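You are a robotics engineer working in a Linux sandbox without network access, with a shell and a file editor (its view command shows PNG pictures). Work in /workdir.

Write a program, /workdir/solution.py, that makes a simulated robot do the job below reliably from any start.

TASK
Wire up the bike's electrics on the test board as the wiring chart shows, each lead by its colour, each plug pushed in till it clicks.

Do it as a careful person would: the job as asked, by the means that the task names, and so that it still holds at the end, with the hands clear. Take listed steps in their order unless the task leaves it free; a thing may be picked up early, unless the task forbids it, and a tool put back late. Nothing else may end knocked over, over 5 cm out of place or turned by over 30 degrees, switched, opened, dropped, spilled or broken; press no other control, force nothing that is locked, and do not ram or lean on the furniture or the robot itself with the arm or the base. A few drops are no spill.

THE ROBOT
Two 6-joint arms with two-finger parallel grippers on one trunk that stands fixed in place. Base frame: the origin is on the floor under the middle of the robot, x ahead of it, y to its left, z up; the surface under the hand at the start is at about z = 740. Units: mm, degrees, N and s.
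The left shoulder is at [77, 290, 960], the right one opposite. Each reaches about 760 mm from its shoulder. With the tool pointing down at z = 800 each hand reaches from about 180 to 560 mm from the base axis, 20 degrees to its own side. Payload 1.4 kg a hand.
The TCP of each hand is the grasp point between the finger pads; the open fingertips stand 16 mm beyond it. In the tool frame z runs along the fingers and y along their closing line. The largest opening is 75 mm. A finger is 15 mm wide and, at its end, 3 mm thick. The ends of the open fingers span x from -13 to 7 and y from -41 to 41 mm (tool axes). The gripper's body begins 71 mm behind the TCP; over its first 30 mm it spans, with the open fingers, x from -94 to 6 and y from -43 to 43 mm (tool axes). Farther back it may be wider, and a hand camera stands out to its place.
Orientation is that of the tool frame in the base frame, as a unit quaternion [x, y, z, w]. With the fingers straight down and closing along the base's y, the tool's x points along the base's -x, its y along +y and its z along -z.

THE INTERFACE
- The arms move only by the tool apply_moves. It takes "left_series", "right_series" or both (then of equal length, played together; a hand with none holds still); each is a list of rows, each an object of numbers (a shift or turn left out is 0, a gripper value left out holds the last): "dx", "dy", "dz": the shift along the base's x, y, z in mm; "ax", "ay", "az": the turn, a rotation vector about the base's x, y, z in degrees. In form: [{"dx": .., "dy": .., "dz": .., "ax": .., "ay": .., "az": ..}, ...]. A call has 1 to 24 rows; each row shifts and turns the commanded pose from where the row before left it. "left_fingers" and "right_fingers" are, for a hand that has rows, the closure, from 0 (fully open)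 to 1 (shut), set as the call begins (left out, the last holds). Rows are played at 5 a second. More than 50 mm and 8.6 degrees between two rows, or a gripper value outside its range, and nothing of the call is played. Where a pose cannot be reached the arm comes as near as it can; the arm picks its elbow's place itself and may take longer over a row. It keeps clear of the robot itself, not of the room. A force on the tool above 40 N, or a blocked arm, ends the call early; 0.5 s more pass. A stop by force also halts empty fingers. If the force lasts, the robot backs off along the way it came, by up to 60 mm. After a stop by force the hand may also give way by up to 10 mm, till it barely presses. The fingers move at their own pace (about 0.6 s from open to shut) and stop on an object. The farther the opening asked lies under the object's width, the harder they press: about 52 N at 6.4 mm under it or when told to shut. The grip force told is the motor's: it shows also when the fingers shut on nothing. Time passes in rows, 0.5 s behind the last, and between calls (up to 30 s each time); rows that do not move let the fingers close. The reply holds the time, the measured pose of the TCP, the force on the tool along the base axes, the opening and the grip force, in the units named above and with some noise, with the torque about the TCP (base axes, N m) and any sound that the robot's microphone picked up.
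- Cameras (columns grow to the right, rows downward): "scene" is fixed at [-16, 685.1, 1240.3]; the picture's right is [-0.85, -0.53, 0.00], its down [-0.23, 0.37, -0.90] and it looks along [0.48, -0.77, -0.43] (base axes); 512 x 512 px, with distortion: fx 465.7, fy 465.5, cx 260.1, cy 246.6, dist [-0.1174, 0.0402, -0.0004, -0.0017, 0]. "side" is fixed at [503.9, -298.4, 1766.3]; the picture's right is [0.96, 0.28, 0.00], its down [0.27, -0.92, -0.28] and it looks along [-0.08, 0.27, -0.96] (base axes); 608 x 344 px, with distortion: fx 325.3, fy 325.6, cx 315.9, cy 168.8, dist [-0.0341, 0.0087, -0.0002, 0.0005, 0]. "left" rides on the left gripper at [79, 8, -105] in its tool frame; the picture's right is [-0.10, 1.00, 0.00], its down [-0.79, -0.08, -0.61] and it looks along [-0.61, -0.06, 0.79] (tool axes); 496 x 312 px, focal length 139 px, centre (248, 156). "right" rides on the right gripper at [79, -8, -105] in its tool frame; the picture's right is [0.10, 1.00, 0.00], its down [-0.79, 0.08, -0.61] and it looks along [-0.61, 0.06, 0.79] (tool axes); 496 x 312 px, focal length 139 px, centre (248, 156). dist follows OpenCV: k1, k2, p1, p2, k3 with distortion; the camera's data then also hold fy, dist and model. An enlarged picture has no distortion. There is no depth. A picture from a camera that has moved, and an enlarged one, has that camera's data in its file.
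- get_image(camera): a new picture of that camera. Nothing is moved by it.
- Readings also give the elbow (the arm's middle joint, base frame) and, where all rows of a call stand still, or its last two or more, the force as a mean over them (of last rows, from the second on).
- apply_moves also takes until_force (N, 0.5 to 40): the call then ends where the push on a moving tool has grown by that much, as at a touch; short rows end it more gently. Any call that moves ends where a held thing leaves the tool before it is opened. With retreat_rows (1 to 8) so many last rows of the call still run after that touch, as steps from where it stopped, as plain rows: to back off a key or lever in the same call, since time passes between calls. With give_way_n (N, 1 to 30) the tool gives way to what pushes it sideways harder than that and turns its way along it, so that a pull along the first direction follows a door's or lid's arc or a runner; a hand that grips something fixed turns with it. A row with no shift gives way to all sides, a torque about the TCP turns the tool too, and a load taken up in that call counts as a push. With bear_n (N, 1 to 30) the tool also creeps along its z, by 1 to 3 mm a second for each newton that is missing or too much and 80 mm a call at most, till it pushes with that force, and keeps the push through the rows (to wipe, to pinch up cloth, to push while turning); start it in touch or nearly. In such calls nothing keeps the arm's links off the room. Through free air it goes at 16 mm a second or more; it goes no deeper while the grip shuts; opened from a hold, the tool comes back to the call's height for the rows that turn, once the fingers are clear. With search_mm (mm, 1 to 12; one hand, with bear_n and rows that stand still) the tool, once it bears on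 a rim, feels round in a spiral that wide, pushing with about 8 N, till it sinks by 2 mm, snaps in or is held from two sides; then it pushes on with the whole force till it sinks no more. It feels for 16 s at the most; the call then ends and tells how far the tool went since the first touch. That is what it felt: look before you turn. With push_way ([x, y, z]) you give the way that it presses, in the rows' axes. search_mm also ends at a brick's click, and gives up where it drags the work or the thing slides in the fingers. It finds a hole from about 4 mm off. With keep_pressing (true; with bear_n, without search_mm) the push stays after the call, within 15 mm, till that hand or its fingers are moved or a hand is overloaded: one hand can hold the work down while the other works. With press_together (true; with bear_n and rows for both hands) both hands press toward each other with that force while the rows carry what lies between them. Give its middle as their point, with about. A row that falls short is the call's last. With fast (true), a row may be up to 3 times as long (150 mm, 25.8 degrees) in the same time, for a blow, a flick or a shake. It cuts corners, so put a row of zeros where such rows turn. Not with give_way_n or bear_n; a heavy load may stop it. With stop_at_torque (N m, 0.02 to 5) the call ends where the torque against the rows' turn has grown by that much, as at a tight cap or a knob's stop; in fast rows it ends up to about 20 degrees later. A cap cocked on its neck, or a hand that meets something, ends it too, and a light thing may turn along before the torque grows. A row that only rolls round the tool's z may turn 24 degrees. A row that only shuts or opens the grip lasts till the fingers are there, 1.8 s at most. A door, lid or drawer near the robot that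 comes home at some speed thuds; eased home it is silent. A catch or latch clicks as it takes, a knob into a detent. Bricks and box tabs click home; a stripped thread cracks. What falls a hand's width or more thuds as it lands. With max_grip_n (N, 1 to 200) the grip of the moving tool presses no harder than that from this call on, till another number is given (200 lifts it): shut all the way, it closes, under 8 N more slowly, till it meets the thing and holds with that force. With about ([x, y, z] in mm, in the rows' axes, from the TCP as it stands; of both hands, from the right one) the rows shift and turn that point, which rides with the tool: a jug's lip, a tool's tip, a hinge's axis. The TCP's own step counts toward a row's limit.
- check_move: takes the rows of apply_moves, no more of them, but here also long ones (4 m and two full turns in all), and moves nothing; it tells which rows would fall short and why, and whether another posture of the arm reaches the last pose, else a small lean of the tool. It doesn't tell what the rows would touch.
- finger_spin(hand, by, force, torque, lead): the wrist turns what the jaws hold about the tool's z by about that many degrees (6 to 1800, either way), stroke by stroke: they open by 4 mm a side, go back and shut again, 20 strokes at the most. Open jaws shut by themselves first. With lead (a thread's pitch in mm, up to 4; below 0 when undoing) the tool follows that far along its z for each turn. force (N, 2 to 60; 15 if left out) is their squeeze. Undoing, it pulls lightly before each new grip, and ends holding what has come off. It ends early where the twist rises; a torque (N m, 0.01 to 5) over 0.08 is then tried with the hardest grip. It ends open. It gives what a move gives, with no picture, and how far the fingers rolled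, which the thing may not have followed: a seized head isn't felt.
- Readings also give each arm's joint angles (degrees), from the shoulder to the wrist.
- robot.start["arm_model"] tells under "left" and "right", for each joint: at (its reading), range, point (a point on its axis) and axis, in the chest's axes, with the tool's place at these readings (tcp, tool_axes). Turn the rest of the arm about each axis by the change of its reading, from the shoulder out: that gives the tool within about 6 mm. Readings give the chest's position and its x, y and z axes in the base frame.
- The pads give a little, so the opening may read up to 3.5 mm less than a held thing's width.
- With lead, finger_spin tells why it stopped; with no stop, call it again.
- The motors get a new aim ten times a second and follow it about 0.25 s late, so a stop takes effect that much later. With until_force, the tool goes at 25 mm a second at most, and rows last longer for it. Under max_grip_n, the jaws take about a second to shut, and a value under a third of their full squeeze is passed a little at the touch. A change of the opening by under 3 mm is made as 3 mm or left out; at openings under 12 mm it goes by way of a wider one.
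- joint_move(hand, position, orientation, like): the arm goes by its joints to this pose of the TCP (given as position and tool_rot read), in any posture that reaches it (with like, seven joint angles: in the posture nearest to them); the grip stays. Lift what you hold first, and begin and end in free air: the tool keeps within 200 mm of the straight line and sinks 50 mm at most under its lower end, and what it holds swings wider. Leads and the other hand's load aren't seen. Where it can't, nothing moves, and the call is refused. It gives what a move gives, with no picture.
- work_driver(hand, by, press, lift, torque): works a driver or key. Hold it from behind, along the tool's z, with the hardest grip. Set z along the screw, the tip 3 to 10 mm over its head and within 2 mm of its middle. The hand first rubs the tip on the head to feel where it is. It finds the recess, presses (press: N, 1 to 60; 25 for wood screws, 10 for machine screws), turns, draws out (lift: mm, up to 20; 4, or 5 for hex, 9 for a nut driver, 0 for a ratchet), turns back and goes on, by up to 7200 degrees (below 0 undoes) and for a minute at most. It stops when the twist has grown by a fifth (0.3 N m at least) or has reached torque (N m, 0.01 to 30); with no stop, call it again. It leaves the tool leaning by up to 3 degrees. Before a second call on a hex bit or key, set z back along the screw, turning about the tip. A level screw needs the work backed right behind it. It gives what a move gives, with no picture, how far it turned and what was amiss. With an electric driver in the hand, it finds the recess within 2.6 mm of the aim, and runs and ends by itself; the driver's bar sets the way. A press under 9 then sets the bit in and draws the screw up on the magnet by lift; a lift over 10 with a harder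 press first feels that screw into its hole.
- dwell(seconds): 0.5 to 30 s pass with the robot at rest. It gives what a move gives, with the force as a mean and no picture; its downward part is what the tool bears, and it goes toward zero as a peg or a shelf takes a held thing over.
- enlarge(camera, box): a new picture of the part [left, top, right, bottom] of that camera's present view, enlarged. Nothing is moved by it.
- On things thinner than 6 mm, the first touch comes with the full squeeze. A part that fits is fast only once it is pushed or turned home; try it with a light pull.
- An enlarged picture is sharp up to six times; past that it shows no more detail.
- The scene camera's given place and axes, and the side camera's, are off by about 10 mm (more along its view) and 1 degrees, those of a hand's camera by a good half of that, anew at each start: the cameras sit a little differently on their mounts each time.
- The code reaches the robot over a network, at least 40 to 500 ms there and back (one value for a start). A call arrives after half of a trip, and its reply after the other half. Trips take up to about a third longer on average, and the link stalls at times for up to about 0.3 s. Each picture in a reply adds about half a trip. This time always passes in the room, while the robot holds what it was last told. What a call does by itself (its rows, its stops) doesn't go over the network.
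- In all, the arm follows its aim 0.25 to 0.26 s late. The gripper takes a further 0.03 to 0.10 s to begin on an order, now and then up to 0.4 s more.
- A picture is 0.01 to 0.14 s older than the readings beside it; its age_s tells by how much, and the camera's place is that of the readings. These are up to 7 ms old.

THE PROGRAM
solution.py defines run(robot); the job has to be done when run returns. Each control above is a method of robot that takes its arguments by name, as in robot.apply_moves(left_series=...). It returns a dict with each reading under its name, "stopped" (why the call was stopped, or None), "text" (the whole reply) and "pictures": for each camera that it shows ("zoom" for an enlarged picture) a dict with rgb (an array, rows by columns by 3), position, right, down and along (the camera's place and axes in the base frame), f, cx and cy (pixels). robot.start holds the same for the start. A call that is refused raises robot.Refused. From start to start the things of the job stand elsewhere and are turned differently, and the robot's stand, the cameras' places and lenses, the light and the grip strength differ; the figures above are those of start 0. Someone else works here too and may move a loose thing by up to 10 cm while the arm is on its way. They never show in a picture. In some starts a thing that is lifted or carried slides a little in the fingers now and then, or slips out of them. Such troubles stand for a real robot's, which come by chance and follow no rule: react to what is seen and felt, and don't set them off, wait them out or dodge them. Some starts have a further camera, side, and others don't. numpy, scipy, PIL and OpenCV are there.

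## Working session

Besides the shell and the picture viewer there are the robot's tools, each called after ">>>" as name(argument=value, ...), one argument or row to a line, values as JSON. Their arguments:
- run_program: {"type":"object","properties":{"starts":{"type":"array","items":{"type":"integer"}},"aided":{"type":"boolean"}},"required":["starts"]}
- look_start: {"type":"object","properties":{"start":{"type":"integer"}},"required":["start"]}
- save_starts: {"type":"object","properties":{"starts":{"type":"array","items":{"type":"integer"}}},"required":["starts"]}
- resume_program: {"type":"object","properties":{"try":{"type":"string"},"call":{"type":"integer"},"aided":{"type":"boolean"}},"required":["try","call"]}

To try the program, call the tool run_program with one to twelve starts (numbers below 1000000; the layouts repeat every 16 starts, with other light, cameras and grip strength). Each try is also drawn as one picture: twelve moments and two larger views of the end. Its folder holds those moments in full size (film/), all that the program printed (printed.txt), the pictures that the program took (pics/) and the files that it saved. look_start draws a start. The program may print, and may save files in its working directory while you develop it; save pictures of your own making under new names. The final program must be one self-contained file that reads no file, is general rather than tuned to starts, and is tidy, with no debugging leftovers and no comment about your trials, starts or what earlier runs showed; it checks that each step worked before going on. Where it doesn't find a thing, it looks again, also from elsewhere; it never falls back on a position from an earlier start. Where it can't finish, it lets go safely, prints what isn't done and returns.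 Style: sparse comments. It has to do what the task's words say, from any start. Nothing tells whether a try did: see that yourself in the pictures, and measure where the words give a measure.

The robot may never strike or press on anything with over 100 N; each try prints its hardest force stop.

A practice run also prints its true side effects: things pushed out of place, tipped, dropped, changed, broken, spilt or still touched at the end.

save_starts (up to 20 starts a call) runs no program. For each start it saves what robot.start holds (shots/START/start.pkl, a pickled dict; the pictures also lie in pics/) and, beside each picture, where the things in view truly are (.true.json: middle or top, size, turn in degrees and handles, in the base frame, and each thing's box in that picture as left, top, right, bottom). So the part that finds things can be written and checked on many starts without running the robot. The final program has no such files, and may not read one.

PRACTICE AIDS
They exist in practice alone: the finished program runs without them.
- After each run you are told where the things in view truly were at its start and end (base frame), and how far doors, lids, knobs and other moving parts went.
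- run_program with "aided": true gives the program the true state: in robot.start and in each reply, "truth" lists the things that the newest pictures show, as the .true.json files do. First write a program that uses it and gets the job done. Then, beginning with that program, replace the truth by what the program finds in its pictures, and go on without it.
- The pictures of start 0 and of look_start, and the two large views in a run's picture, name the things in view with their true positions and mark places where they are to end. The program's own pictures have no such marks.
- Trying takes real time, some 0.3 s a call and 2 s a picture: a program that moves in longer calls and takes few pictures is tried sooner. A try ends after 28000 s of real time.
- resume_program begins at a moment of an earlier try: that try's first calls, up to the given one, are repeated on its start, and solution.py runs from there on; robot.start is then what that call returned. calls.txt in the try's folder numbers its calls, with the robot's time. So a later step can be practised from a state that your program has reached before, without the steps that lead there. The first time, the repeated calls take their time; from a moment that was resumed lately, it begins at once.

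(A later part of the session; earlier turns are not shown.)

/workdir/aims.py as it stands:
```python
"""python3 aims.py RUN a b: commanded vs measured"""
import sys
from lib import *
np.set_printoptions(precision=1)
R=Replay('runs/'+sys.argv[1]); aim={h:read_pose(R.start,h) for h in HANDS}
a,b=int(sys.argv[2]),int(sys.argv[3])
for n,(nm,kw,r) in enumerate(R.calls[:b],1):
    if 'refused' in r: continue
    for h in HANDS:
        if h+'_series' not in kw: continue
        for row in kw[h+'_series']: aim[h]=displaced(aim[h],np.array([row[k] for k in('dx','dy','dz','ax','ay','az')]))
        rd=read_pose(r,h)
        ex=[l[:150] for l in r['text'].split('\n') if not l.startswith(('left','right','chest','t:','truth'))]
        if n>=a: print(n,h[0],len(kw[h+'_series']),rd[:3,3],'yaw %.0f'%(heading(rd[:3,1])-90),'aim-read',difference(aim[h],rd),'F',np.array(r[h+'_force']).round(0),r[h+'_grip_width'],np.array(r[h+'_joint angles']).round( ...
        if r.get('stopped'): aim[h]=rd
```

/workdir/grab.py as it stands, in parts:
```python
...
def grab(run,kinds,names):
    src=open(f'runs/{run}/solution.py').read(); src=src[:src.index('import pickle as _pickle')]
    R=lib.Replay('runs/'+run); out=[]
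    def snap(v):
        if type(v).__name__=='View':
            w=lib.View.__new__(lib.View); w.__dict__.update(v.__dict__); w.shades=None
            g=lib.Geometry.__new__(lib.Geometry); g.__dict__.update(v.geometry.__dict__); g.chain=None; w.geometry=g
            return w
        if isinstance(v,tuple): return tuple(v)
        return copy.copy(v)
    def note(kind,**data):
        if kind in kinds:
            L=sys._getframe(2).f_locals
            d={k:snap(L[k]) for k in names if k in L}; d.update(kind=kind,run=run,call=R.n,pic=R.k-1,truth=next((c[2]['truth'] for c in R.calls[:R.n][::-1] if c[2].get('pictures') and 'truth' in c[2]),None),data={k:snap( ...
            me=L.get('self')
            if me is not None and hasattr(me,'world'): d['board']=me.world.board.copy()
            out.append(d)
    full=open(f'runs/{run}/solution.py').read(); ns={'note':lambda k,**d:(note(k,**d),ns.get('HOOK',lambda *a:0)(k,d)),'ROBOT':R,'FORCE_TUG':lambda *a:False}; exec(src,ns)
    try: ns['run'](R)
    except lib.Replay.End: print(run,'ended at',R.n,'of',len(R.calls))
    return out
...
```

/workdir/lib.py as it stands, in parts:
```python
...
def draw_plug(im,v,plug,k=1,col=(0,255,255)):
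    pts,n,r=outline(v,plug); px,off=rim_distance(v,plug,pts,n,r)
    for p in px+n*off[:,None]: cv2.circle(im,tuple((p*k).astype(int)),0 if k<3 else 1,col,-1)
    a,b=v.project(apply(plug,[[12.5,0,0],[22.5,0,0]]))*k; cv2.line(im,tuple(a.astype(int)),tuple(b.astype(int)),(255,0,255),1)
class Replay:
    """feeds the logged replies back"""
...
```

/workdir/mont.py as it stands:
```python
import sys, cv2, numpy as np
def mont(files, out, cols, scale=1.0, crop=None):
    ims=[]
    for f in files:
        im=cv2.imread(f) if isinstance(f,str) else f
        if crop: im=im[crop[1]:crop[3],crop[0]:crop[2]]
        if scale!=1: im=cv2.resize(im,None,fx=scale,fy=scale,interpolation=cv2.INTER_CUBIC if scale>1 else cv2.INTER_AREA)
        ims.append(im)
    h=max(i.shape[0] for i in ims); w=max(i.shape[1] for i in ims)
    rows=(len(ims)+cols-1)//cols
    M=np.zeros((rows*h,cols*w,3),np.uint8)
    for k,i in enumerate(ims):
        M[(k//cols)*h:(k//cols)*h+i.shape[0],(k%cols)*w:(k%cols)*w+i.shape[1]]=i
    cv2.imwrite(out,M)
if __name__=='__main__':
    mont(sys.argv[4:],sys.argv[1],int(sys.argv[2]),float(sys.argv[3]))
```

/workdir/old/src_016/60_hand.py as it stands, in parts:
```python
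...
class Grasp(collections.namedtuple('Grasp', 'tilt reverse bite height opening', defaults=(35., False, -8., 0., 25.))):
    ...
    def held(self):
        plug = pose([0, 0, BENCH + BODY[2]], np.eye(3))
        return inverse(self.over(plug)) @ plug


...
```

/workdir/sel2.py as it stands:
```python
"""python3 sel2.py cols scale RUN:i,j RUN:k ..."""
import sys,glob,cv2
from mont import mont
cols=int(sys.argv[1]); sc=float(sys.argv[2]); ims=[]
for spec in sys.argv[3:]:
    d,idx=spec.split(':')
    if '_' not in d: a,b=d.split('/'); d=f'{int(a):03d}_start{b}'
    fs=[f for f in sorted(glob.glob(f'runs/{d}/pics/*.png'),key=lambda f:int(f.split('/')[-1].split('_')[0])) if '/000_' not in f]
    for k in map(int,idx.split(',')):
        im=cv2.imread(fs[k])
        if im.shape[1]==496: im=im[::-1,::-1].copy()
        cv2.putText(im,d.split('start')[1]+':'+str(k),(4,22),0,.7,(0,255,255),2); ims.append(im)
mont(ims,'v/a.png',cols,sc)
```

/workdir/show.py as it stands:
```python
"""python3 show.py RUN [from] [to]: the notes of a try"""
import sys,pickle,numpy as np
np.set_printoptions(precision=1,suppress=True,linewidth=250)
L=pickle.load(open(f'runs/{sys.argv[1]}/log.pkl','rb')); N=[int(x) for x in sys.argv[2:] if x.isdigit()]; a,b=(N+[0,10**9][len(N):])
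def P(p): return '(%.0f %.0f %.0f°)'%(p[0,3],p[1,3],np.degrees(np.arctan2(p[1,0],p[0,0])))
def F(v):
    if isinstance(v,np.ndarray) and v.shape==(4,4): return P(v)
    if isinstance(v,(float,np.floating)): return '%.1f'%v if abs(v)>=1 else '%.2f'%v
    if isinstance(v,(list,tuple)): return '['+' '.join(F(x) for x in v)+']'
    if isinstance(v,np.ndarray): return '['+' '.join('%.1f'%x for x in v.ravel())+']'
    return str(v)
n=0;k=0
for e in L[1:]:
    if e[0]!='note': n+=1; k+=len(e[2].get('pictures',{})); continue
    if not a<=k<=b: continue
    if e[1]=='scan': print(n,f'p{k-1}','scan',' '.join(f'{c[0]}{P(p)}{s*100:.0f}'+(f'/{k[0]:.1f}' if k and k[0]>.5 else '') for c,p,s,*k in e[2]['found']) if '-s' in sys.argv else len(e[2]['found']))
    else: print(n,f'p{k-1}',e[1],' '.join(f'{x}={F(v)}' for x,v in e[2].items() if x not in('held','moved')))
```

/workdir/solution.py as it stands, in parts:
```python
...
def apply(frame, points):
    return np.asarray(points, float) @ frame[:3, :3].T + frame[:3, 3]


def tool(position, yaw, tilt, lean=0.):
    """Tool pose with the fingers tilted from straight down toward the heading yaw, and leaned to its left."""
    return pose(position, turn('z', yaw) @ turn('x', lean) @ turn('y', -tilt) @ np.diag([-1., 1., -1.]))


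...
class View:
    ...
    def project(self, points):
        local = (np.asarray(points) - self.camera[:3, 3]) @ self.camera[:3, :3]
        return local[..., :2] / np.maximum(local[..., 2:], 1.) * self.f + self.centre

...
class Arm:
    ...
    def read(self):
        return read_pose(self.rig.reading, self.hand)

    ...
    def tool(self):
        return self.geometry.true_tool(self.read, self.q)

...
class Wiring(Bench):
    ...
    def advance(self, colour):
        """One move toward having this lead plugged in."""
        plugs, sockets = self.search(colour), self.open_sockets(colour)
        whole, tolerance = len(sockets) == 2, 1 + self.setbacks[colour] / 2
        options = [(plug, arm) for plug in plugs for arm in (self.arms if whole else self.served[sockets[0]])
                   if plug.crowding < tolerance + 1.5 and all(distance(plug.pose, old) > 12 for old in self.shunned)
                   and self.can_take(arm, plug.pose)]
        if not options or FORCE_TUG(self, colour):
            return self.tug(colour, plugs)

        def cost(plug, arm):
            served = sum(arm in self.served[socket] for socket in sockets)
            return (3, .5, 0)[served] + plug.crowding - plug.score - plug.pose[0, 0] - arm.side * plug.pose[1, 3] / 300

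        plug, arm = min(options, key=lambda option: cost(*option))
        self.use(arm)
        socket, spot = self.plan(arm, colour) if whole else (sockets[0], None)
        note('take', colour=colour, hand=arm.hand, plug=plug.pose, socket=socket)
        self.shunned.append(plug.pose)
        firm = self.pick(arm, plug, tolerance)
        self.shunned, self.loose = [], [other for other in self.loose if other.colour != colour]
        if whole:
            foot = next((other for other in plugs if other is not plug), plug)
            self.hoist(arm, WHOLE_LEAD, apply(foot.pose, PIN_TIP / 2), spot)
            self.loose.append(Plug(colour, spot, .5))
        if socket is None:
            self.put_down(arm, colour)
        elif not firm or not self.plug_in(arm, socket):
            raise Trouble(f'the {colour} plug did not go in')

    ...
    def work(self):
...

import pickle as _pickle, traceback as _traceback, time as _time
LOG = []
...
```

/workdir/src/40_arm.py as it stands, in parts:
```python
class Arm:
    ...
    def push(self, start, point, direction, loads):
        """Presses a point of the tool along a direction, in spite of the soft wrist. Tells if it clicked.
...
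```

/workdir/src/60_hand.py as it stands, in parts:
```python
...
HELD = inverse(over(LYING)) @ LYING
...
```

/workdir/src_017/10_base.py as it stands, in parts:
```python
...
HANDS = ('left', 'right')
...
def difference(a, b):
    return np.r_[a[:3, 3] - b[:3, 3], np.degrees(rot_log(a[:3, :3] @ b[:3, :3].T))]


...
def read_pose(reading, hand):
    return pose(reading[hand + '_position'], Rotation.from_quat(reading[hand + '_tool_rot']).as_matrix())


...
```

View /workdir/v/a.png

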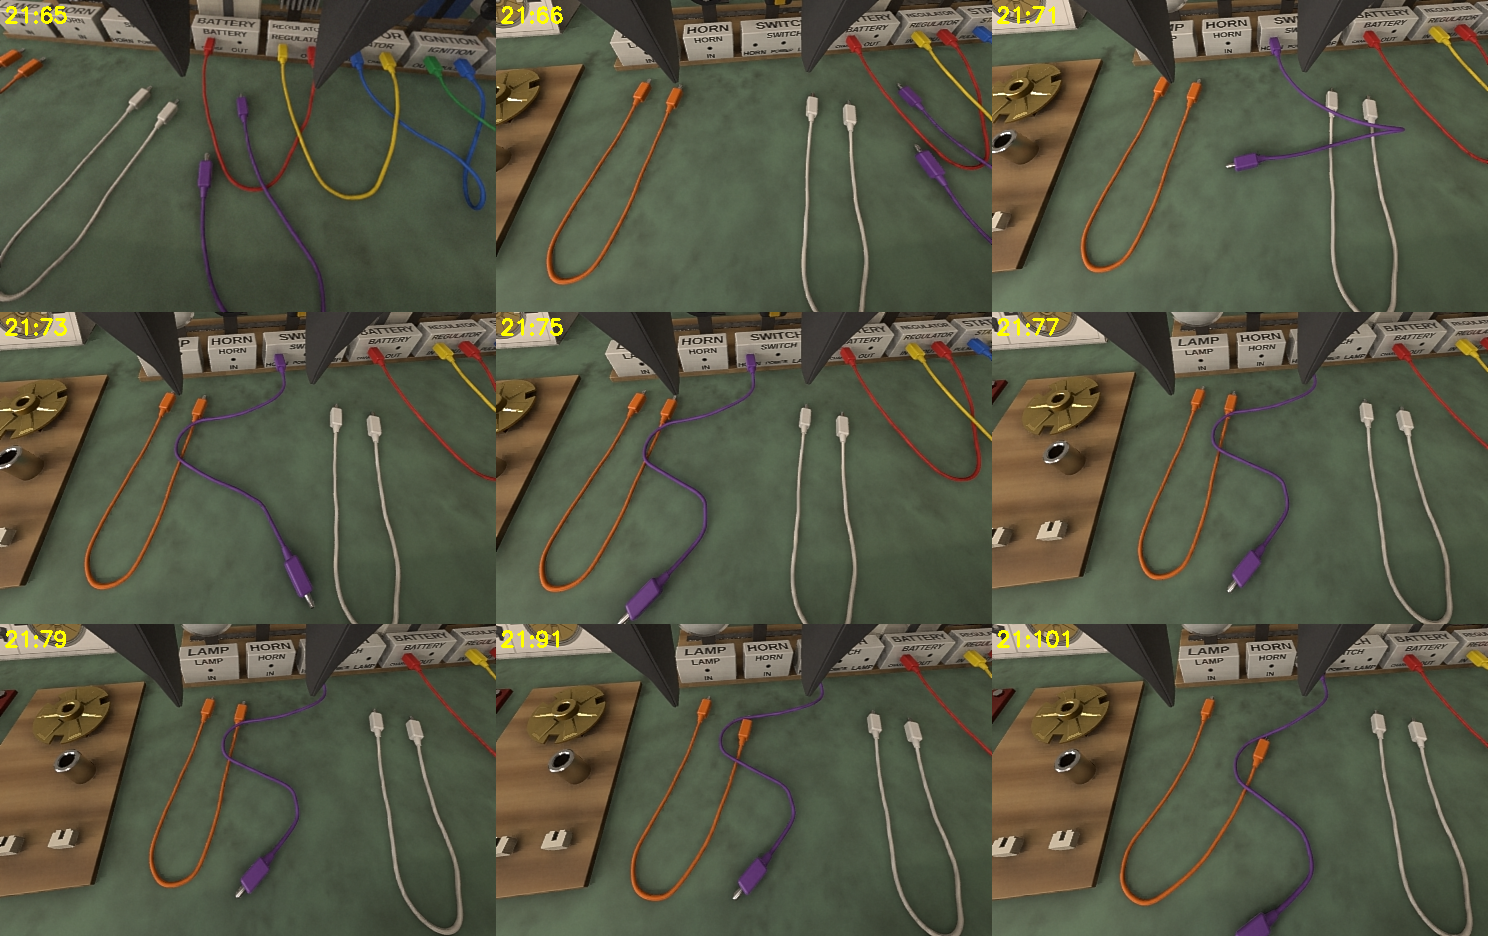

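```bash
cd /workdir && python3 show.py 032_start23 21 56 -s | grep -E "plan|tug|scan|close|trouble" | cut -c1-200 | head -40; python3 sel2.py 4 .78 32/23:21,25,27,29,32,34,36,40,44,47,49,51
```

```text
37 p20 scan w(465 51 -2°)100 g(426 -83 -29°)100 w(453 11 -5°)100 r(399 -152 -25°)100 g(440 -62 -40°)99 y(460 191 -2°)94 y(458 142 -4°)94 o(408 265 -30°)92 o(430 307 -30°)92
39 p21 scan r(401 -151 -26°)100 g(428 -81 -28°)100 r(379 -195 -25°)100 w(467 52 -3°)100 g(442 -60 -39°)97 y(461 192 -5°)95 o(409 267 -30°)89 o(431 309 -30°)85 w(454 13 -7°)84 y(459 145 0°)72
39 p21 plan colour=white hand=left socket=4 spot=(427 98 0°) cost=43.3
41 p22 close colour=white plug=(468 52 -2°) share=1.0 crowding=0.00
67 p25 scan r(401 -151 -25°)100 g(462 -52 -76°)99 y(459 145 -2°)95 g(432 -80 -64°)94 o(408 267 -30°)92 o(431 309 -29°)91 r(379 -195 -24°)76 y(461 193 -1°)75 w(392 140 51°)69/1.1
69 p26 close colour=white plug=(393 139 53°) share=0.64 crowding=2.0
69 p26 trouble colour=white text=something lies on or beside the white plug
71 p27 scan g(430 -80 -64°)100 r(399 -151 -25°)99 g(461 -52 -76°)99 o(408 266 -30°)95 y(460 192 -4°)94 o(430 308 -30°)94 y(458 143 -4°)92 w(388 136 51°)91/0.6
71 p27 tug colour=white hand=left cord=(343 67 -109°) length=106 tilt=20.0 spot=(426 226 0°)
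85 p29 scan r(397 -151 -25°)100 g(429 -82 -66°)100 g(459 -53 -76°)99 o(430 307 -30°)93 o(407 265 -29°)93 y(461 145 2°)73/0.5 w(272 196 -155°)66/1.8 y(449 190 3°)42/2.5
85 p29 tug colour=white hand=left cord=(348 223 -11°) length=106 tilt=20.0 spot=(366 230 0°)
99 p31 scan g(428 -83 -65°)100 g(459 -54 -77°)99 o(430 306 -29°)95 o(407 264 -29°)82 y(459 189 0°)81/1.6 y(449 144 2°)63/2.5
101 p32 scan g(431 -81 -64°)98 w(254 170 -136°)98/0.8 g(461 -53 -76°)96 o(409 265 -26°)88 o(431 307 -28°)87 y(461 190 -1°)81/1.6
101 p32 tug colour=white hand=left cord=(318 219 0°) length=106 tilt=20.0 spot=(366 230 0°)
115 p34 scan g(428 -82 -65°)100 g(459 -54 -76°)99 o(430 306 -30°)94 o(407 264 -29°)91 y(459 189 -1°)85/1.3 y(457 145 2°)46/2.8
115 p34 tug colour=white hand=left cord=(313 222 -4°) length=106 tilt=20.0 spot=(366 230 0°)
129 p36 scan g(428 -83 -65°)100 g(459 -54 -77°)97 o(430 306 -30°)95 o(407 264 -29°)94 y(459 189 -0°)91 y(449 144 2°)70/2.5 r(397 -153 -25°)39 w(501 27 160°)31
129 p36 trouble colour=white text=the white lead cannot be got at
131 p37 scan g(428 -83 -65°)99 g(459 -54 -77°)99 o(430 306 -30°)94 y(459 189 -0°)90 o(407 264 -30°)90 y(449 144 2°)69/2.5 r(397 -153 -25°)39 w(501 28 -19°)34
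131 p37 trouble colour=white text=the white lead cannot be got at
133 p38 scan g(428 -83 -66°)100 g(459 -54 -77°)99 o(430 306 -30°)94 o(407 264 -29°)94 y(459 189 -0°)91 y(449 144 2°)67/2.4 r(397 -153 156°)34
133 p38 trouble colour=white text=the white lead cannot be got at
135 p39 scan g(428 -83 -65°)100 g(459 -54 -77°)97 o(430 306 -30°)95 o(407 264 -29°)94 y(459 189 -0°)92 y(449 144 2°)68/2.4 r(397 -153 156°)33
135 p39 trouble colour=white text=the white lead cannot be got at
138 p40 scan r(379 -191 -25°)99 r(400 -147 -26°)99 b(355 -382 31°)99 p(342 -260 22°)98 p(360 -305 22°)98 b(380 -423 31°)90 g(430 -78 -65°)89 g(461 -50 -77°)87 y(450 147 42°)39/2.8
138 p40 plan colour=red hand=right socket=5 spot=(380 -122 0°) cost=42.5
140 p41 close colour=red plug=(382 -191 -27°) share=1.0 crowding=0.00
165 p44 scan p(361 -307 22°)99 r(348 -131 -87°)98 p(344 -262 22°)98 g(462 -51 -77°)94 g(432 -80 -65°)91 y(460 191 -1°)82 y(451 147 1°)75/1.9 b(356 -384 31°)44
165 p44 tug colour=red hand=right cord=(346 -48 85°) length=106 tilt=20.0 spot=(428 -138 0°)
180 p46 scan p(361 -307 22°)99 g(431 -80 -65°)99 p(343 -262 22°)98 g(462 -52 -77°)85 y(459 191 -1°)82 y(450 146 1°)67/2.0 b(362 -380 33°)40
182 p47 scan r(269 -116 -165°)99 p(345 -263 22°)97 p(362 -308 22°)96 g(432 -80 -65°)92 g(463 -52 -77°)86 y(460 191 -1°)76/0.7 o(407 265 -28°)70 y(451 147 1°)59/2.5 o(431 298 57°)40 w(219 -24 -89°)32/6
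182 p47 tug colour=red hand=right cord=(336 -95 19°) length=94 tilt=20.0 spot=(429 -190 0°)
196 p49 scan p(343 -261 22°)99 r(289 -196 -157°)99 p(361 -306 22°)98 g(430 -79 -65°)93 y(457 192 -1°)84 y(448 148 0°)71/2.0 g(461 -50 -76°)69/1.4
196 p49 tug colour=red hand=right cord=(357 -160 43°) length=100 tilt=20.0 spot=(429 -166 0°)
211 p51 scan b(355 -383 31°)99 p(360 -307 22°)98 p(343 -262 21°)98 r(279 -179 -168°)97 b(380 -425 31°)96 g(430 -79 -64°)89 g(461 -52 -76°)74 y(449 142 -144°)35/0.8
211 p51 trouble colour=red text=the red lead cannot be got at
213 p52 scan p(361 -307 22°)99 p(343 -262 22°)99 g(431 -79 -65°)94 y(457 191 -1°)84 g(461 -51 -76°)73/0.7 y(448 147 1°)70/2.3 r(280 -180 -167°)67 r(346 -56 104°)31/1.3
213 p52 trouble colour=red text=the red lead cannot be got at
215 p53 scan p(361 -307 22°)99 p(343 -262 22°)99 g(430 -79 -65°)92 y(457 191 -2°)84 g(461 -51 -76°)73/0.6 y(448 147 1°)69/2.3 r(346 -56 108°)31/1.0
215 p53 trouble colour=red text=the red lead cannot be got at
```

View /workdir/v/a.png

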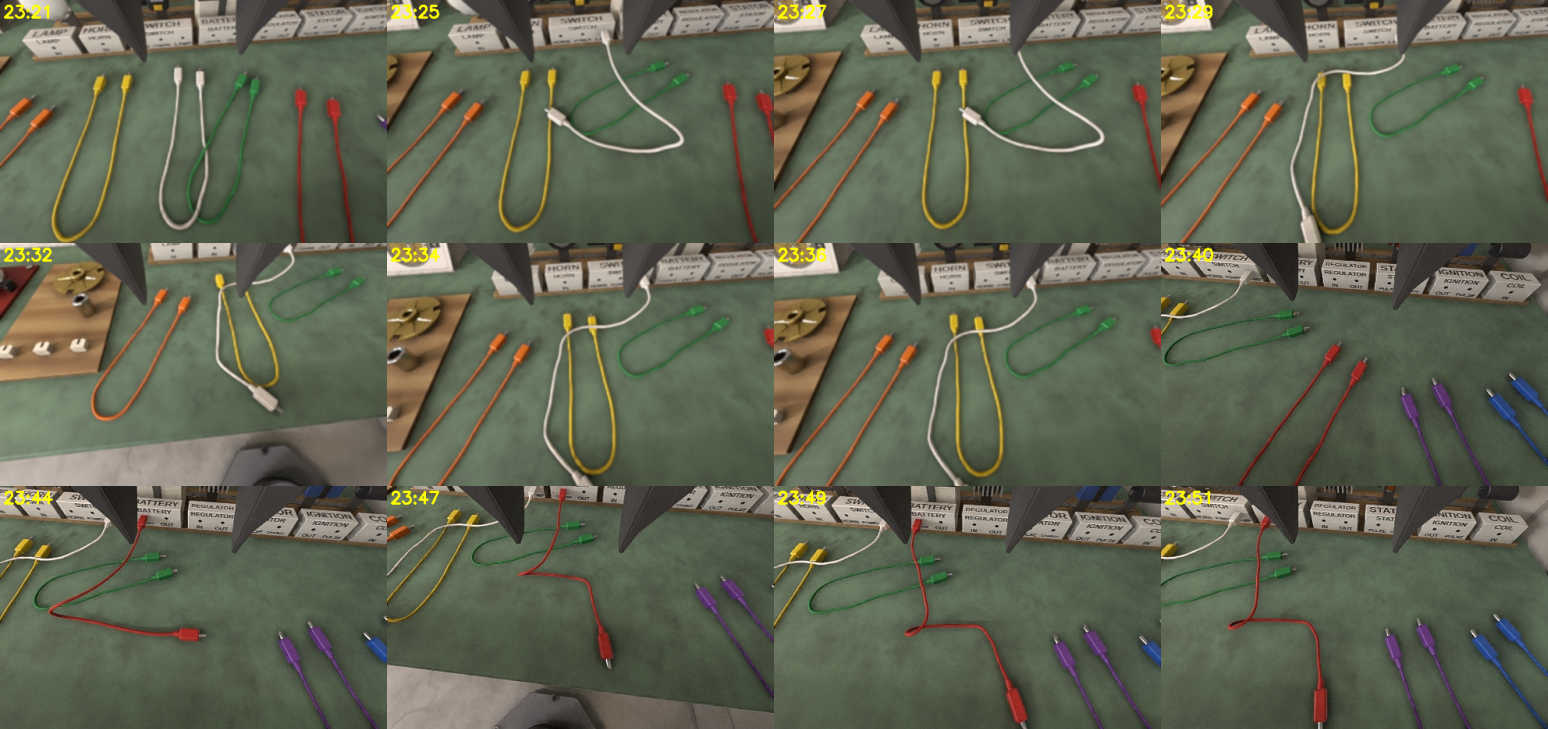

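```bash
cd /workdir && cat > t51.py <<'EOF'
import pickle,glob,sys,numpy as np
np.set_printoptions(precision=1,suppress=True,linewidth=250)
for d in sorted(glob.glob(f'runs/{sys.argv[1]}_start*')):
    L=pickle.load(open(d+'/log.pkl','rb')); n=k=0
    for e in L[1:]:
        if e[0]!='note': n+=1; k+=len(e[2].get('pictures',{})); last=e[2]; continue
        t,x=e[1:]
        if t=='take': hand=x['hand']; whole=False
        if t=='hoisted': whole=True
        if t=='touch': T=x
        if t=='shut': op=x['opening']
        if t=='sight': S=x; ks=k-1; first=True; ns=n; o2=last[hand+'_grip_width']
        if t=='try' and first:
            first=False
            if not x['clicked'] or len(x['trace'])>7:
                tr=np.array(x['trace'])
                print(d[-2:],ns,f'p{ks}',hand[0],x['socket'],'W' if whole else '-','hd %.0f pitch %.1f rise %.1f sh %.2f op %.1f %.1f'%(np.degrees(np.arctan2(T['plug'][1,0],T['plug'][0,0])),T['pitch'],T['rise'],T['share'],op,o2),'off',T['off'][:2],tr[3:].ravel(),x['clicked'])
EOF
python3 t51.py 032
```

```text
Traceback (most recent call last):
  File "/workdir/t51.py", line 12, in <module>
    if t=='sight': S=x; ks=k-1; first=True; ns=n; o2=last[hand+'_grip_width']
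                                                     ~~~~^^^^^^^^^^^^^^^^^^^^
KeyError: 'right_grip_width'
```

```bash
cd /workdir && sed -i 's/last=e\[2\]; continue/last=e[2] if "left_grip_width" in e[2] else last; continue/' t51.py && python3 t51.py 032
```

```text
16 194 p46 r 13 - hd -59 pitch 5.5 rise -1.2 sh 0.88 op 12.2 12.2 off [ 0.9 -0.4] [-1.7  0.6  0.3  4.1  2.8  2.2  3.5  0.6  4.9  3.9  0.7  5.   4.  -0.2  4.5] False
16 754 p143 l 0 W hd -105 pitch 1.0 rise 0.4 sh 0.79 op 12.0 12.0 off [ 1.3 -1.3] [ 1.8  0.1  0.   6.8 -0.6  3.4  4.8  0.6  3.2  4.6  0.1  1.4  4.7 -0.4  0.3] False
17 279 p64 r 10 - hd -77 pitch 1.6 rise -0.1 sh 0.82 op 12.2 12.2 off [0.7 0.8] [ 0.9 -0.6 -0.4  6.9 -0.4  1.2  6.9  0.6  3.9  7.8  0.5  7.5  7.9  0.1  7.6] False
17 455 p90 r 12 W hd -37 pitch 0.9 rise 0.1 sh 0.94 op 12.2 12.0 off [-0.6  0.7] [ 1.3 -0.2  0.1  5.5  2.3  0.9  6.3  0.9  5.1  7.   1.   5.5  7.   0.5  5. ] False
17 502 p94 r 12 W hd 71 pitch 1.4 rise -0.5 sh 1.00 op 12.0 12.0 off [-0.1  0.1] [-1.1  1.2 -2.6  5.3  1.3 -0.4  5.8  1.1  2.1  6.7  0.9  2.3  6.3  0.   2. ] False
17 549 p98 r 12 W hd 28 pitch 0.9 rise 0.5 sh 0.97 op 12.0 12.0 off [0.8 0.7] [ 1.1 -0.2 -0.2  7.1  0.7  1.4  8.   0.6  3.9  8.6  0.2  6.6  8.5  0.1  6.3] False
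17 621 p106 r 9 - hd -33 pitch 0.6 rise 0.2 sh 0.94 op 12.0 12.0 off [1.3 0.2] [ 1.6  0.1  0.2  6.6 -0.1  1.2  8.2  0.3  3.5  9.   0.1  4.5  8.8 -0.2  4.4] False
17 754 p125 l 0 - hd 46 pitch -0.1 rise 0.7 sh 0.97 op 12.0 12.0 off [-0.6  2.8] [ 1.8 -0.   0.3  5.7 -0.2  3.1  3.7 -1.1  3.1  3.8 -2.5  2.5  6.2 -1.5 -1.6] False
18 613 p133 r 11 W hd -25 pitch -1.2 rise -0.3 sh 0.50 op 12.0 12.0 off [-0.2 -1.5] [ 1.2 -0.2 -0.1  7.6 -1.5  3.1  7.5 -0.6  1.2  8.7 -0.3  1.   9.8 -0.8  0.7] False
19 364 p76 r 11 W hd -30 pitch 3.3 rise -1.4 sh 0.97 op 11.9 11.9 off [-0.4 -1. ] [ 0.1  0.7 -0.8  4.4  1.   2.1  6.3  0.5  4.1  7.   0.6  4.6  7.1 -0.3  4.9] False
19 470 p90 r 13 - hd -102 pitch 3.7 rise -1.2 sh 0.81 op 11.9 11.9 off [ 0.6 -1.6] [-0.5 -0.2  0.2  5.8  1.   1.6  5.3 -0.8  2.8  5.8 -0.7  5.3  5.8 -0.3  4.7] False
19 681 p125 r 11 W hd -44 pitch 3.0 rise -1.5 sh 0.73 op 11.9 11.9 off [ 0.  -0.9] [-0.7  0.1 -0.1  5.3 -0.9  1.5  5.2  0.   6.4  5.4  0.1  6.7  5.3 -0.8  6.8] False
19 730 p129 r 11 W hd -20 pitch -13.9 rise -1.2 sh 0.96 op 12.2 11.9 off [-2.8 -1. ] [ 1.8  0.3 -0.5  3.8 -0.8  0.5  2.1 -1.2  1.7] False
20 311 p66 r 5 - hd 24 pitch 0.4 rise -0.7 sh 0.94 op 11.8 11.8 off [1.6 0.9] [ 0.8  0.2  0.   6.5 -1.6  1.5  7.1 -0.9  4.8  7.8 -0.4  7.8  8.1 -0.5  7.5] False
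21 134 p37 r 13 - hd -69 pitch 4.8 rise -0.5 sh 0.88 op 12.1 12.1 off [1.4 1.6] [ 0.6  0.2 -1.2  6.5  1.7  2.5  6.6  0.5  4.5  7.7  0.2  4.4  7.5 -0.   3.8] False
25 145 p39 r 13 - hd -53 pitch 2.9 rise -1.2 sh 0.84 op 12.0 12.0 off [-0.3 -1.4] [-0.3  0.5 -0.9  5.4  2.   0.8  5.2  0.9  4.3  6.6  1.3  4.2  6.8  1.2  4.5] False
25 395 p75 l 2 - hd 8 pitch 2.6 rise 0.0 sh 0.94 op 12.0 12.0 off [3.3 0.1] [ 1.   0.2  0.3  6.9  3.1  1.8  7.5  1.4  4.6  9.7  1.6  4.7 11.4  1.1  4.7] True
25 426 p79 l 0 W hd 4 pitch 3.6 rise -0.0 sh 0.97 op 12.0 12.0 off [-1.4  0.8] [-0.9  0.3  0.6  4.4  0.9  3.1  4.7  0.7  4.6  5.6  0.9  4.6  5.8  0.6  4.8] False
```

```bash
cd /workdir && cat > t52.py <<'EOF'
"""sight pictures with the assumed held plug drawn: RUN/start:pic ..."""
import sys
from lib import *
import lib
ims=[]
for spec in sys.argv[1:]:
    d,idx=spec.split(':'); a,b=d.split('/'); d=f'runs/{int(a):03d}_start{b}'; idx=list(map(int,idx.split(',')))
    src=open(d+'/solution.py').read(); src=src[:src.index('import pickle as _pickle')]
    R=Replay(d); ns={}
    def note(kind,**x):
        if kind=='sight' and R.k-1 in idx:
            v=job.world.views[-1]; im=cv2.resize(v.rgb,None,fx=2,fy=2,interpolation=cv2.INTER_CUBIC)[...,::-1].copy()
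            draw_plug(im,v,v.tool@x['held'],2)
            c=(v.project(apply(v.tool@x['held'],[3,0,0]))*2).astype(int)
            im=im[max(c[1]-190,0):c[1]+190,max(c[0]-190,0):c[0]+190][::-1,::-1].copy(); im=cv2.resize(im,(380,380))
            cv2.putText(im,f'{b}:{R.k-1}',(4,22),0,.7,(0,255,255),2); ims.append(im)
            if R.k-1==max(idx): raise Replay.End
    ns['note']=note; ns['FORCE_TUG']=lambda *a:False; exec(src,ns)
    job=ns['Wiring'](R)
    try: job.work()
    except Replay.End: pass
mont(ims,'v/a.png',4,1)
EOF
time python3 t52.py 32/17:25,64,90,94,98,102,106,125 32/20:66 32/21:37 32/25:39,79
```

```text
real	0m58.062s
user	1m18.993s
sys	0m2.722s
```

View /workdir/v/a.png

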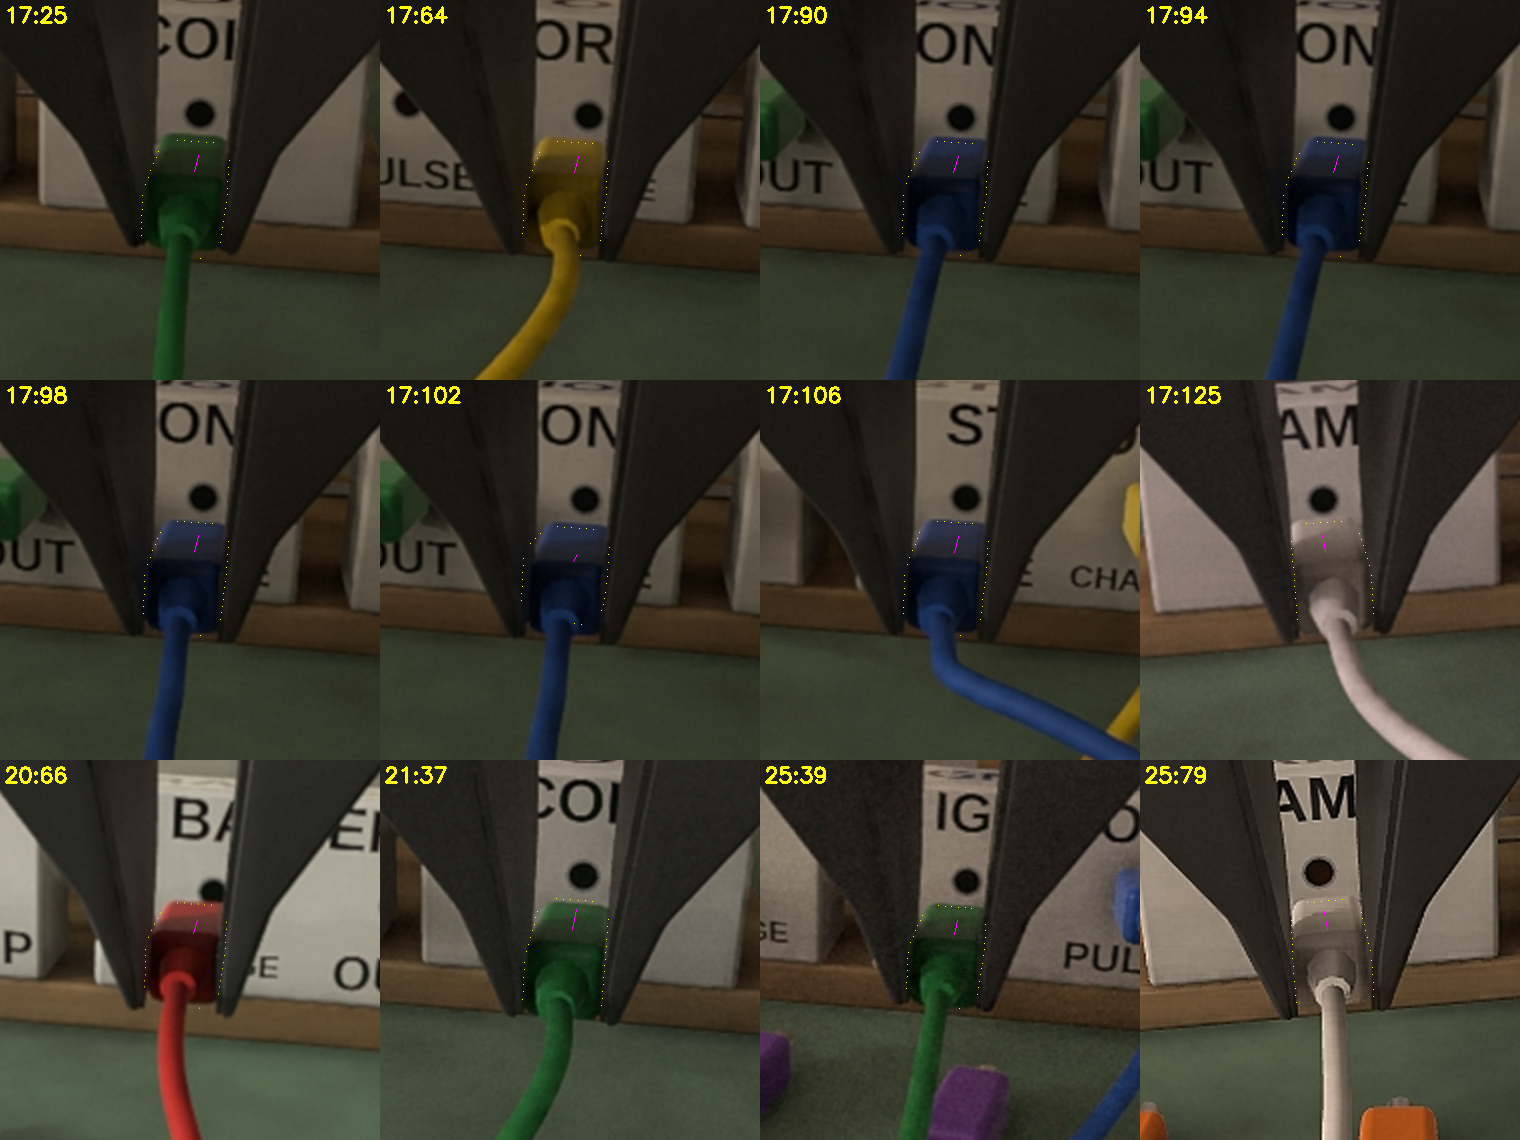

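```bash
cd /workdir && cat > t53.py <<'EOF'
import pickle,glob,sys
from lib import *
np.set_printoptions(precision=1,suppress=True,linewidth=250)
rows=[]
for d in sorted(glob.glob(f'runs/{sys.argv[1]}_start*')):
    L=pickle.load(open(d+'/log.pkl','rb')); C=[]
    for e in L[1:]:
        if e[0]!='note':
            if 'left_position' in e[2]: C.append(e[2])
            continue
        t,x=e[1:]
        if t=='take': hand=x['hand']
        if t=='touch': T=x
        if t=='sight': first=True; held=x['held']
        if t=='try' and first:
            first=False; tr=np.array(x['trace']); m=len(tr)
            P=[read_pose(c,hand) for c in C[-m:]]
            ang=np.array([difference(p,P[1])[3:] for p in P])
            rows.append(dict(s=int(d.split('start')[1]),hand=hand,k=x['socket'],n=m-5 if x['clicked'] else 9,tr=tr,ang=ang,pitch=T['pitch'],hp=np.degrees(np.arctan2(-held[2,0],held[0,0]))-np.degrees(np.arctan2(-HELD[2,0],HELD[0,0])),hx=(held[:3,3]-HELD[:3,3])@HELD[:3,:3]))
pickle.dump(rows,open('surv/push.pkl','wb'))
for hand in HANDS:
  for n in (1,2,9):
    R=[r for r in rows if r['hand']==hand and r['n']==n and len(r['tr'])>5]
    if not R: continue
    for f,name in((np.mean,'mean'),(np.std,'sd  ')):
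        print(hand,n,len(R),name,'pin',*f([r['tr'][3:6] for r in R],0),'pitch',f([r['ang'][3:6,1] for r in R],0),'yaw',f([r['ang'][3:6,2] for r in R],0),'roll',f([r['ang'][3:6,0] for r in R],0),'heldpitch %.1f'%f([r['hp'] for r in R]),f([r['hx'] for r in R],0))
print()
for lo,hi in((-99,-6),(-6,-2.5),(-2.5,-1),(-1,0),(0,1),(1,2.5),(2.5,99)):
    R=[r['n'] for r in rows if lo<=r['hp']<hi]; print('heldpitch',lo,hi,[R.count(k) for k in(1,2,3,9)])
for k in range(14):
    R=[r['n'] for r in rows if r['k']==k]; print(k,[R.count(k) for k in(1,2,3,9)],end=' ')
print()
for k in range(16,26):
    R=[r['n'] for r in rows if r['s']==k]; print(k,[R.count(k) for k in(1,2,3,9)],end=' ')
EOF
python3 t53.py 032
```

```text
left 1 50 mean pin [ 0.9  0.1 -0.2] [7.7 1.5 0.9] [11.7  0.5  0.9] pitch [ 0.1 -0.6 -1.4] yaw [-0.   0.1  0.2] roll [0.  0.2 0.1] heldpitch 0.8 [-1.3  0.   0.1]
left 1 50 sd   pin [0.9 0.6 0.8] [1.5 1.6 0.5] [1.5 1.  1. ] pitch [0.3 0.4 0.6] yaw [0.2 0.3 0.5] roll [0.2 0.4 0.5] heldpitch 1.7 [1.6 0.  0.5]
left 2 8 mean pin [ 1.   0.3 -1. ] [6.3 1.1 0.6] [8.8 0.1 1.9] pitch [ 0.2 -0.4 -1.2] yaw [0.1 0.  0.2] roll [0.1 0.2 0.3] heldpitch 1.3 [-0.4  0.   0.1]
left 2 8 sd   pin [1.1 0.5 1.7] [1.4 1.8 1.3] [0.8 0.8 1.9] pitch [0.3 0.5 0.7] yaw [0.1 0.2 0.4] roll [0.2 0.5 0.7] heldpitch 1.9 [1.9 0.  0.3]
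left 9 3 mean pin [0.9 0.1 0.3] [5.6 0.  3.2] [4.4 0.1 3.6] pitch [-0.6 -1.  -0.5] yaw [-0.  -0.1 -0. ] roll [-0.1 -0.4 -0.4] heldpitch -0.9 [-0.6  0.   0.4]
left 9 3 sd   pin [1.3 0.1 0.2] [1.  0.6 0.1] [0.5 0.8 0.7] pitch [0.2 0.3 0.4] yaw [0.1 0.3 0.4] roll [0.2 0.2 0.4] heldpitch 1.2 [1.4 0.  0.1]
right 1 67 mean pin [ 0.4  0.1 -0.4] [ 6.5 -0.5  1.1] [10.4 -0.1  1.2] pitch [ 0.2 -0.5 -1.5] yaw [-0.  -0.1 -0.2] roll [-0.1 -0.1  0. ] heldpitch 0.8 [-1.8  0.  -0.1]
right 1 67 sd   pin [1.2 0.6 0.7] [1.5 1.6 0.7] [1.6 1.  1.1] pitch [0.3 0.4 0.5] yaw [0.2 0.3 0.4] roll [0.3 0.4 0.5] heldpitch 2.5 [1.8 0.  0.9]
right 2 11 mean pin [ 0.3  0.1 -0. ] [5.8 0.8 1.3] [7.3 0.6 2.9] pitch [ 0.1 -0.3 -0.9] yaw [0.  0.1 0.1] roll [0.1 0.1 0.1] heldpitch -0.2 [-0.9  0.  -0.1]
right 2 11 sd   pin [1.  0.5 0.7] [1.  1.  0.7] [1.3 0.5 0.6] pitch [0.3 0.3 0.5] yaw [0.2 0.2 0.3] roll [0.1 0.2 0.4] heldpitch 1.6 [1.2 0.  0.3]
right 9 14 mean pin [ 0.4  0.2 -0.4] [5.8 0.5 1.4] [6.  0.2 3.8] pitch [-0.2 -0.4 -0.7] yaw [0.1 0.1 0.1] roll [0.2 0.3 0.3] heldpitch 0.5 [-0.3  0.  -0.2]
right 9 14 sd   pin [1.  0.5 0.7] [1.1 1.4 0.8] [1.6 0.7 1.4] pitch [0.4 0.8 0.9] yaw [0.2 0.3 0.3] roll [0.3 0.5 0.5] heldpitch 4.5 [1.1 0.  0.5]

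heldpitch -99 -6 [0, 0, 0, 0]
heldpitch -6 -2.5 [1, 1, 0, 4]
heldpitch -2.5 -1 [1, 0, 0, 1]
heldpitch -1 0 [7, 2, 1, 3]
heldpitch 0 1 [99, 14, 0, 7]
heldpitch 1 2.5 [3, 1, 0, 1]
heldpitch 2.5 99 [6, 1, 0, 1]
0 [9, 1, 0, 3] 1 [7, 2, 0, 0] 2 [7, 2, 1, 0] 3 [9, 0, 0, 0] 4 [8, 2, 0, 0] 5 [11, 0, 0, 1] 6 [9, 1, 0, 0] 7 [9, 1, 0, 0] 8 [8, 1, 0, 0] 9 [8, 2, 0, 1] 10 [8, 2, 0, 1] 11 [9, 2, 0, 4] 12 [7, 2, 0, 3] 13 [8, 1, 0, 4] 
16 [14, 1, 0, 2] 17 [13, 0, 0, 6] 18 [13, 1, 0, 1] 19 [13, 1, 0, 4] 20 [12, 2, 0, 1] 21 [12, 1, 0, 1] 22 [10, 4, 0, 0] 23 [8, 4, 0, 0] 24 [12, 2, 0, 0] 25 [10, 3, 1, 2] 
```

```bash
cd /workdir && cat > t54.py <<'EOF'
import pickle,glob,sys,numpy as np
np.set_printoptions(precision=1,suppress=True,linewidth=250)
def P(p): return '(%.0f %.0f %.0f°)'%(p[0,3],p[1,3],np.degrees(np.arctan2(p[1,0],p[0,0])))
for d in sorted(glob.glob(f'runs/{sys.argv[1]}_start*')):
    L=pickle.load(open(d+'/log.pkl','rb')); n=k=0; lastnote=None
    for e in L[1:]:
        if e[0]!='note':
            n+=1; k+=len(e[2].get('pictures',{})); r=e[2]
            if 'pop' in str(r.get('heard')): print(d[-2:],n,f'p{k-1}','POP after',lastnote)
            if r.get('stopped'): print(d[-2:],n,f'p{k-1}','STOP after',lastnote,r['stopped'][8:110])
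            continue
        t,x=e[1:]; lastnote=t
        if t=='touch': T=x
        if t=='trouble' and 'get down' in x['text'] and not (d[-2:]=='18' and n>680): print(d[-2:],n,f'p{k-1}','down',P(T['plug']),'toe %.1f pitch %.0f rise %.1f share %.2f'%(T['toe'],T['pitch'],T['rise'],T['share']),T['off'])
EOF
python3 t54.py 032; python3 aims.py 032_start16 291 291 -q | cut -c1-400;  python3 aims.py 032_start16 580 580 -q | cut -c1-400; python3 aims.py 032_start18 317 317 -q | cut -c1-400; python3 show.py 032_start16 | grep -E "^(290|579) .*(tug|take)"; python3 show.py 032_start18 | grep -E "^316 .*tug"
```

```text
16 403 p79 POP after shut
16 596 p113 POP after shut
16 777 p143 STOP after try in row 24 (left hand): the arm was blocked; the commanded pose is now the measured one
17 306 p64 STOP after put in row 6 (right hand): the force on the tool passed its limit at 41 N (the readings are from after the
17 578 p98 STOP after put in row 2 (right hand): the force on the tool passed its limit at 40 N (the readings are from after the
17 765 p125 STOP after sight in row 24 (left hand): the arm was blocked; the commanded pose is now the measured one
17 776 p125 STOP after try in row 24 (left hand): the arm was blocked; the commanded pose is now the measured one
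18 160 p42 down (418 -17 17°) toe 0.1 pitch -0 rise 1.9 share 0.24 [ 2.2 -1.2 -0.1]
18 290 p63 POP after shut
18 312 p70 down (402 94 -10°) toe 0.6 pitch -1 rise 1.9 share 0.25 [10.   1.3 -0.5]
18 329 p75 down (399 95 -9°) toe 0.9 pitch 0 rise 1.4 share 0.34 [-1.1  2.1 -0.8]
18 343 p79 down (402 94 -10°) toe 1.0 pitch -0 rise 1.7 share 0.34 [ 9.   3.  -0.3]
18 576 p123 POP after shut
18 628 p133 STOP after try in row 2 (right hand): the force on the tool passed its limit at 40 N (the readings are from after the
18 670 p140 down (402 95 -9°) toe 0.9 pitch -0 rise 1.7 share 0.38 [ 6.5  3.5 -0. ]
19 508 p93 down (444 -417 -78°) toe 0.0 pitch 1 rise 0.7 share 0.39 [ 3.3  0.3 -0.2]
19 635 p115 down (442 -417 -87°) toe 0.2 pitch -1 rise -0.8 share 0.29 [ 0.8 -2.1 -0.2]
19 648 p117 POP after shut
19 692 p125 STOP after sight in row 24 (right hand): the arm was blocked; the commanded pose is now the measured one
19 848 p141 down (443 -435 -63°) toe 0.3 pitch 1 rise 0.7 share 0.31 [ 3.8  0.1 -0.4]
20 378 p73 STOP after close in row 7 (left hand): the force on the tool passed its limit at 40 N (the readings are from after the 
21 144 p37 STOP after sight in row 24 (right hand): the arm was blocked; the commanded pose is now the measured one
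23 269 p70 down (441 202 -1°) toe 1.3 pitch 2 rise 0.3 share 0.97 [-4.4  0.4 -1.2]
23 285 p74 POP after shut
23 375 p92 STOP after close in row 7 (right hand): the force on the tool passed its limit at 40 N (the readings are from after the
23 588 p131 down (481 -92 -32°) toe -0.3 pitch -28 rise -13.8 share 0.68 [26.2  4.7  8.6]
23 731 p156 down (388 81 33°) toe 1.0 pitch 2 rise 1.5 share 0.37 [ 5.6  1.  -1. ]
24 47 p23 STOP after touch in row 1 (right hand): the force on the tool passed its limit at 40 N (the readings are from after the
24 173 p44 down (299 -128 117°) toe 1.2 pitch -8 rise 13.6 share 0.46 [-29.9   0.7  -8.3]
24 209 p52 down (299 -96 68°) toe 3.3 pitch -0 rise -0.6 share 0.23 [-9.4 -1.5 -1.4]
24 244 p59 STOP after put in row 5 (right hand): the force on the tool passed its limit at 52 N (the readings are from after the
24 310 p73 STOP after shut in row 1 (right hand): the force on the tool passed its limit at 40 N (the readings are from after the
24 428 p91 POP after shut
291 l 18 [216.1 273.1 830.9] yaw -101 aim-read [-11.8 -10.9 -31.3  -1.8  -1.7 -15.6] F [1. 0. 0.] 22.1 [  5. -15.   0. 152.  45.  71. -96.] 
580 l 12 [306.6 376.3 826.5] yaw -20 aim-read [ -40.3  -27.6 -120.9   16.6  -10.5  -42.7] F [ 1. -1.  3.] 24.6 [-27.  -7.   0. 153.   6.  65. -41.] 
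317 l 14 [224.3  87.8 822. ] yaw -84 aim-read [ -3.6  -4.  -24.1  -0.7  -0.7  -3. ] F [-0. -0.  2.] 21.8 [ 52.   6.   0. 136.  24.  81. -31.] 
290 p52 tug colour=orange hand=left cord=(192 259 -117°) length=220 tilt=20.0 spot=(399 148 -0°)
579 p108 take colour=orange hand=left plug=(314 369 -19°) socket=6
316 p71 tug colour=orange hand=left cord=(216 68 -83°) length=106 tilt=20.0 spot=(378 61 -1°)
```

```bash
cd /workdir && python3 sel2.py 4 .78 32/16:75,85,111,119 32/18:55,62,68,70 32/19:92,93,116,122 32/23:72,79,130,131 32/24:43,44,90,96
```

```text
(no output)
```

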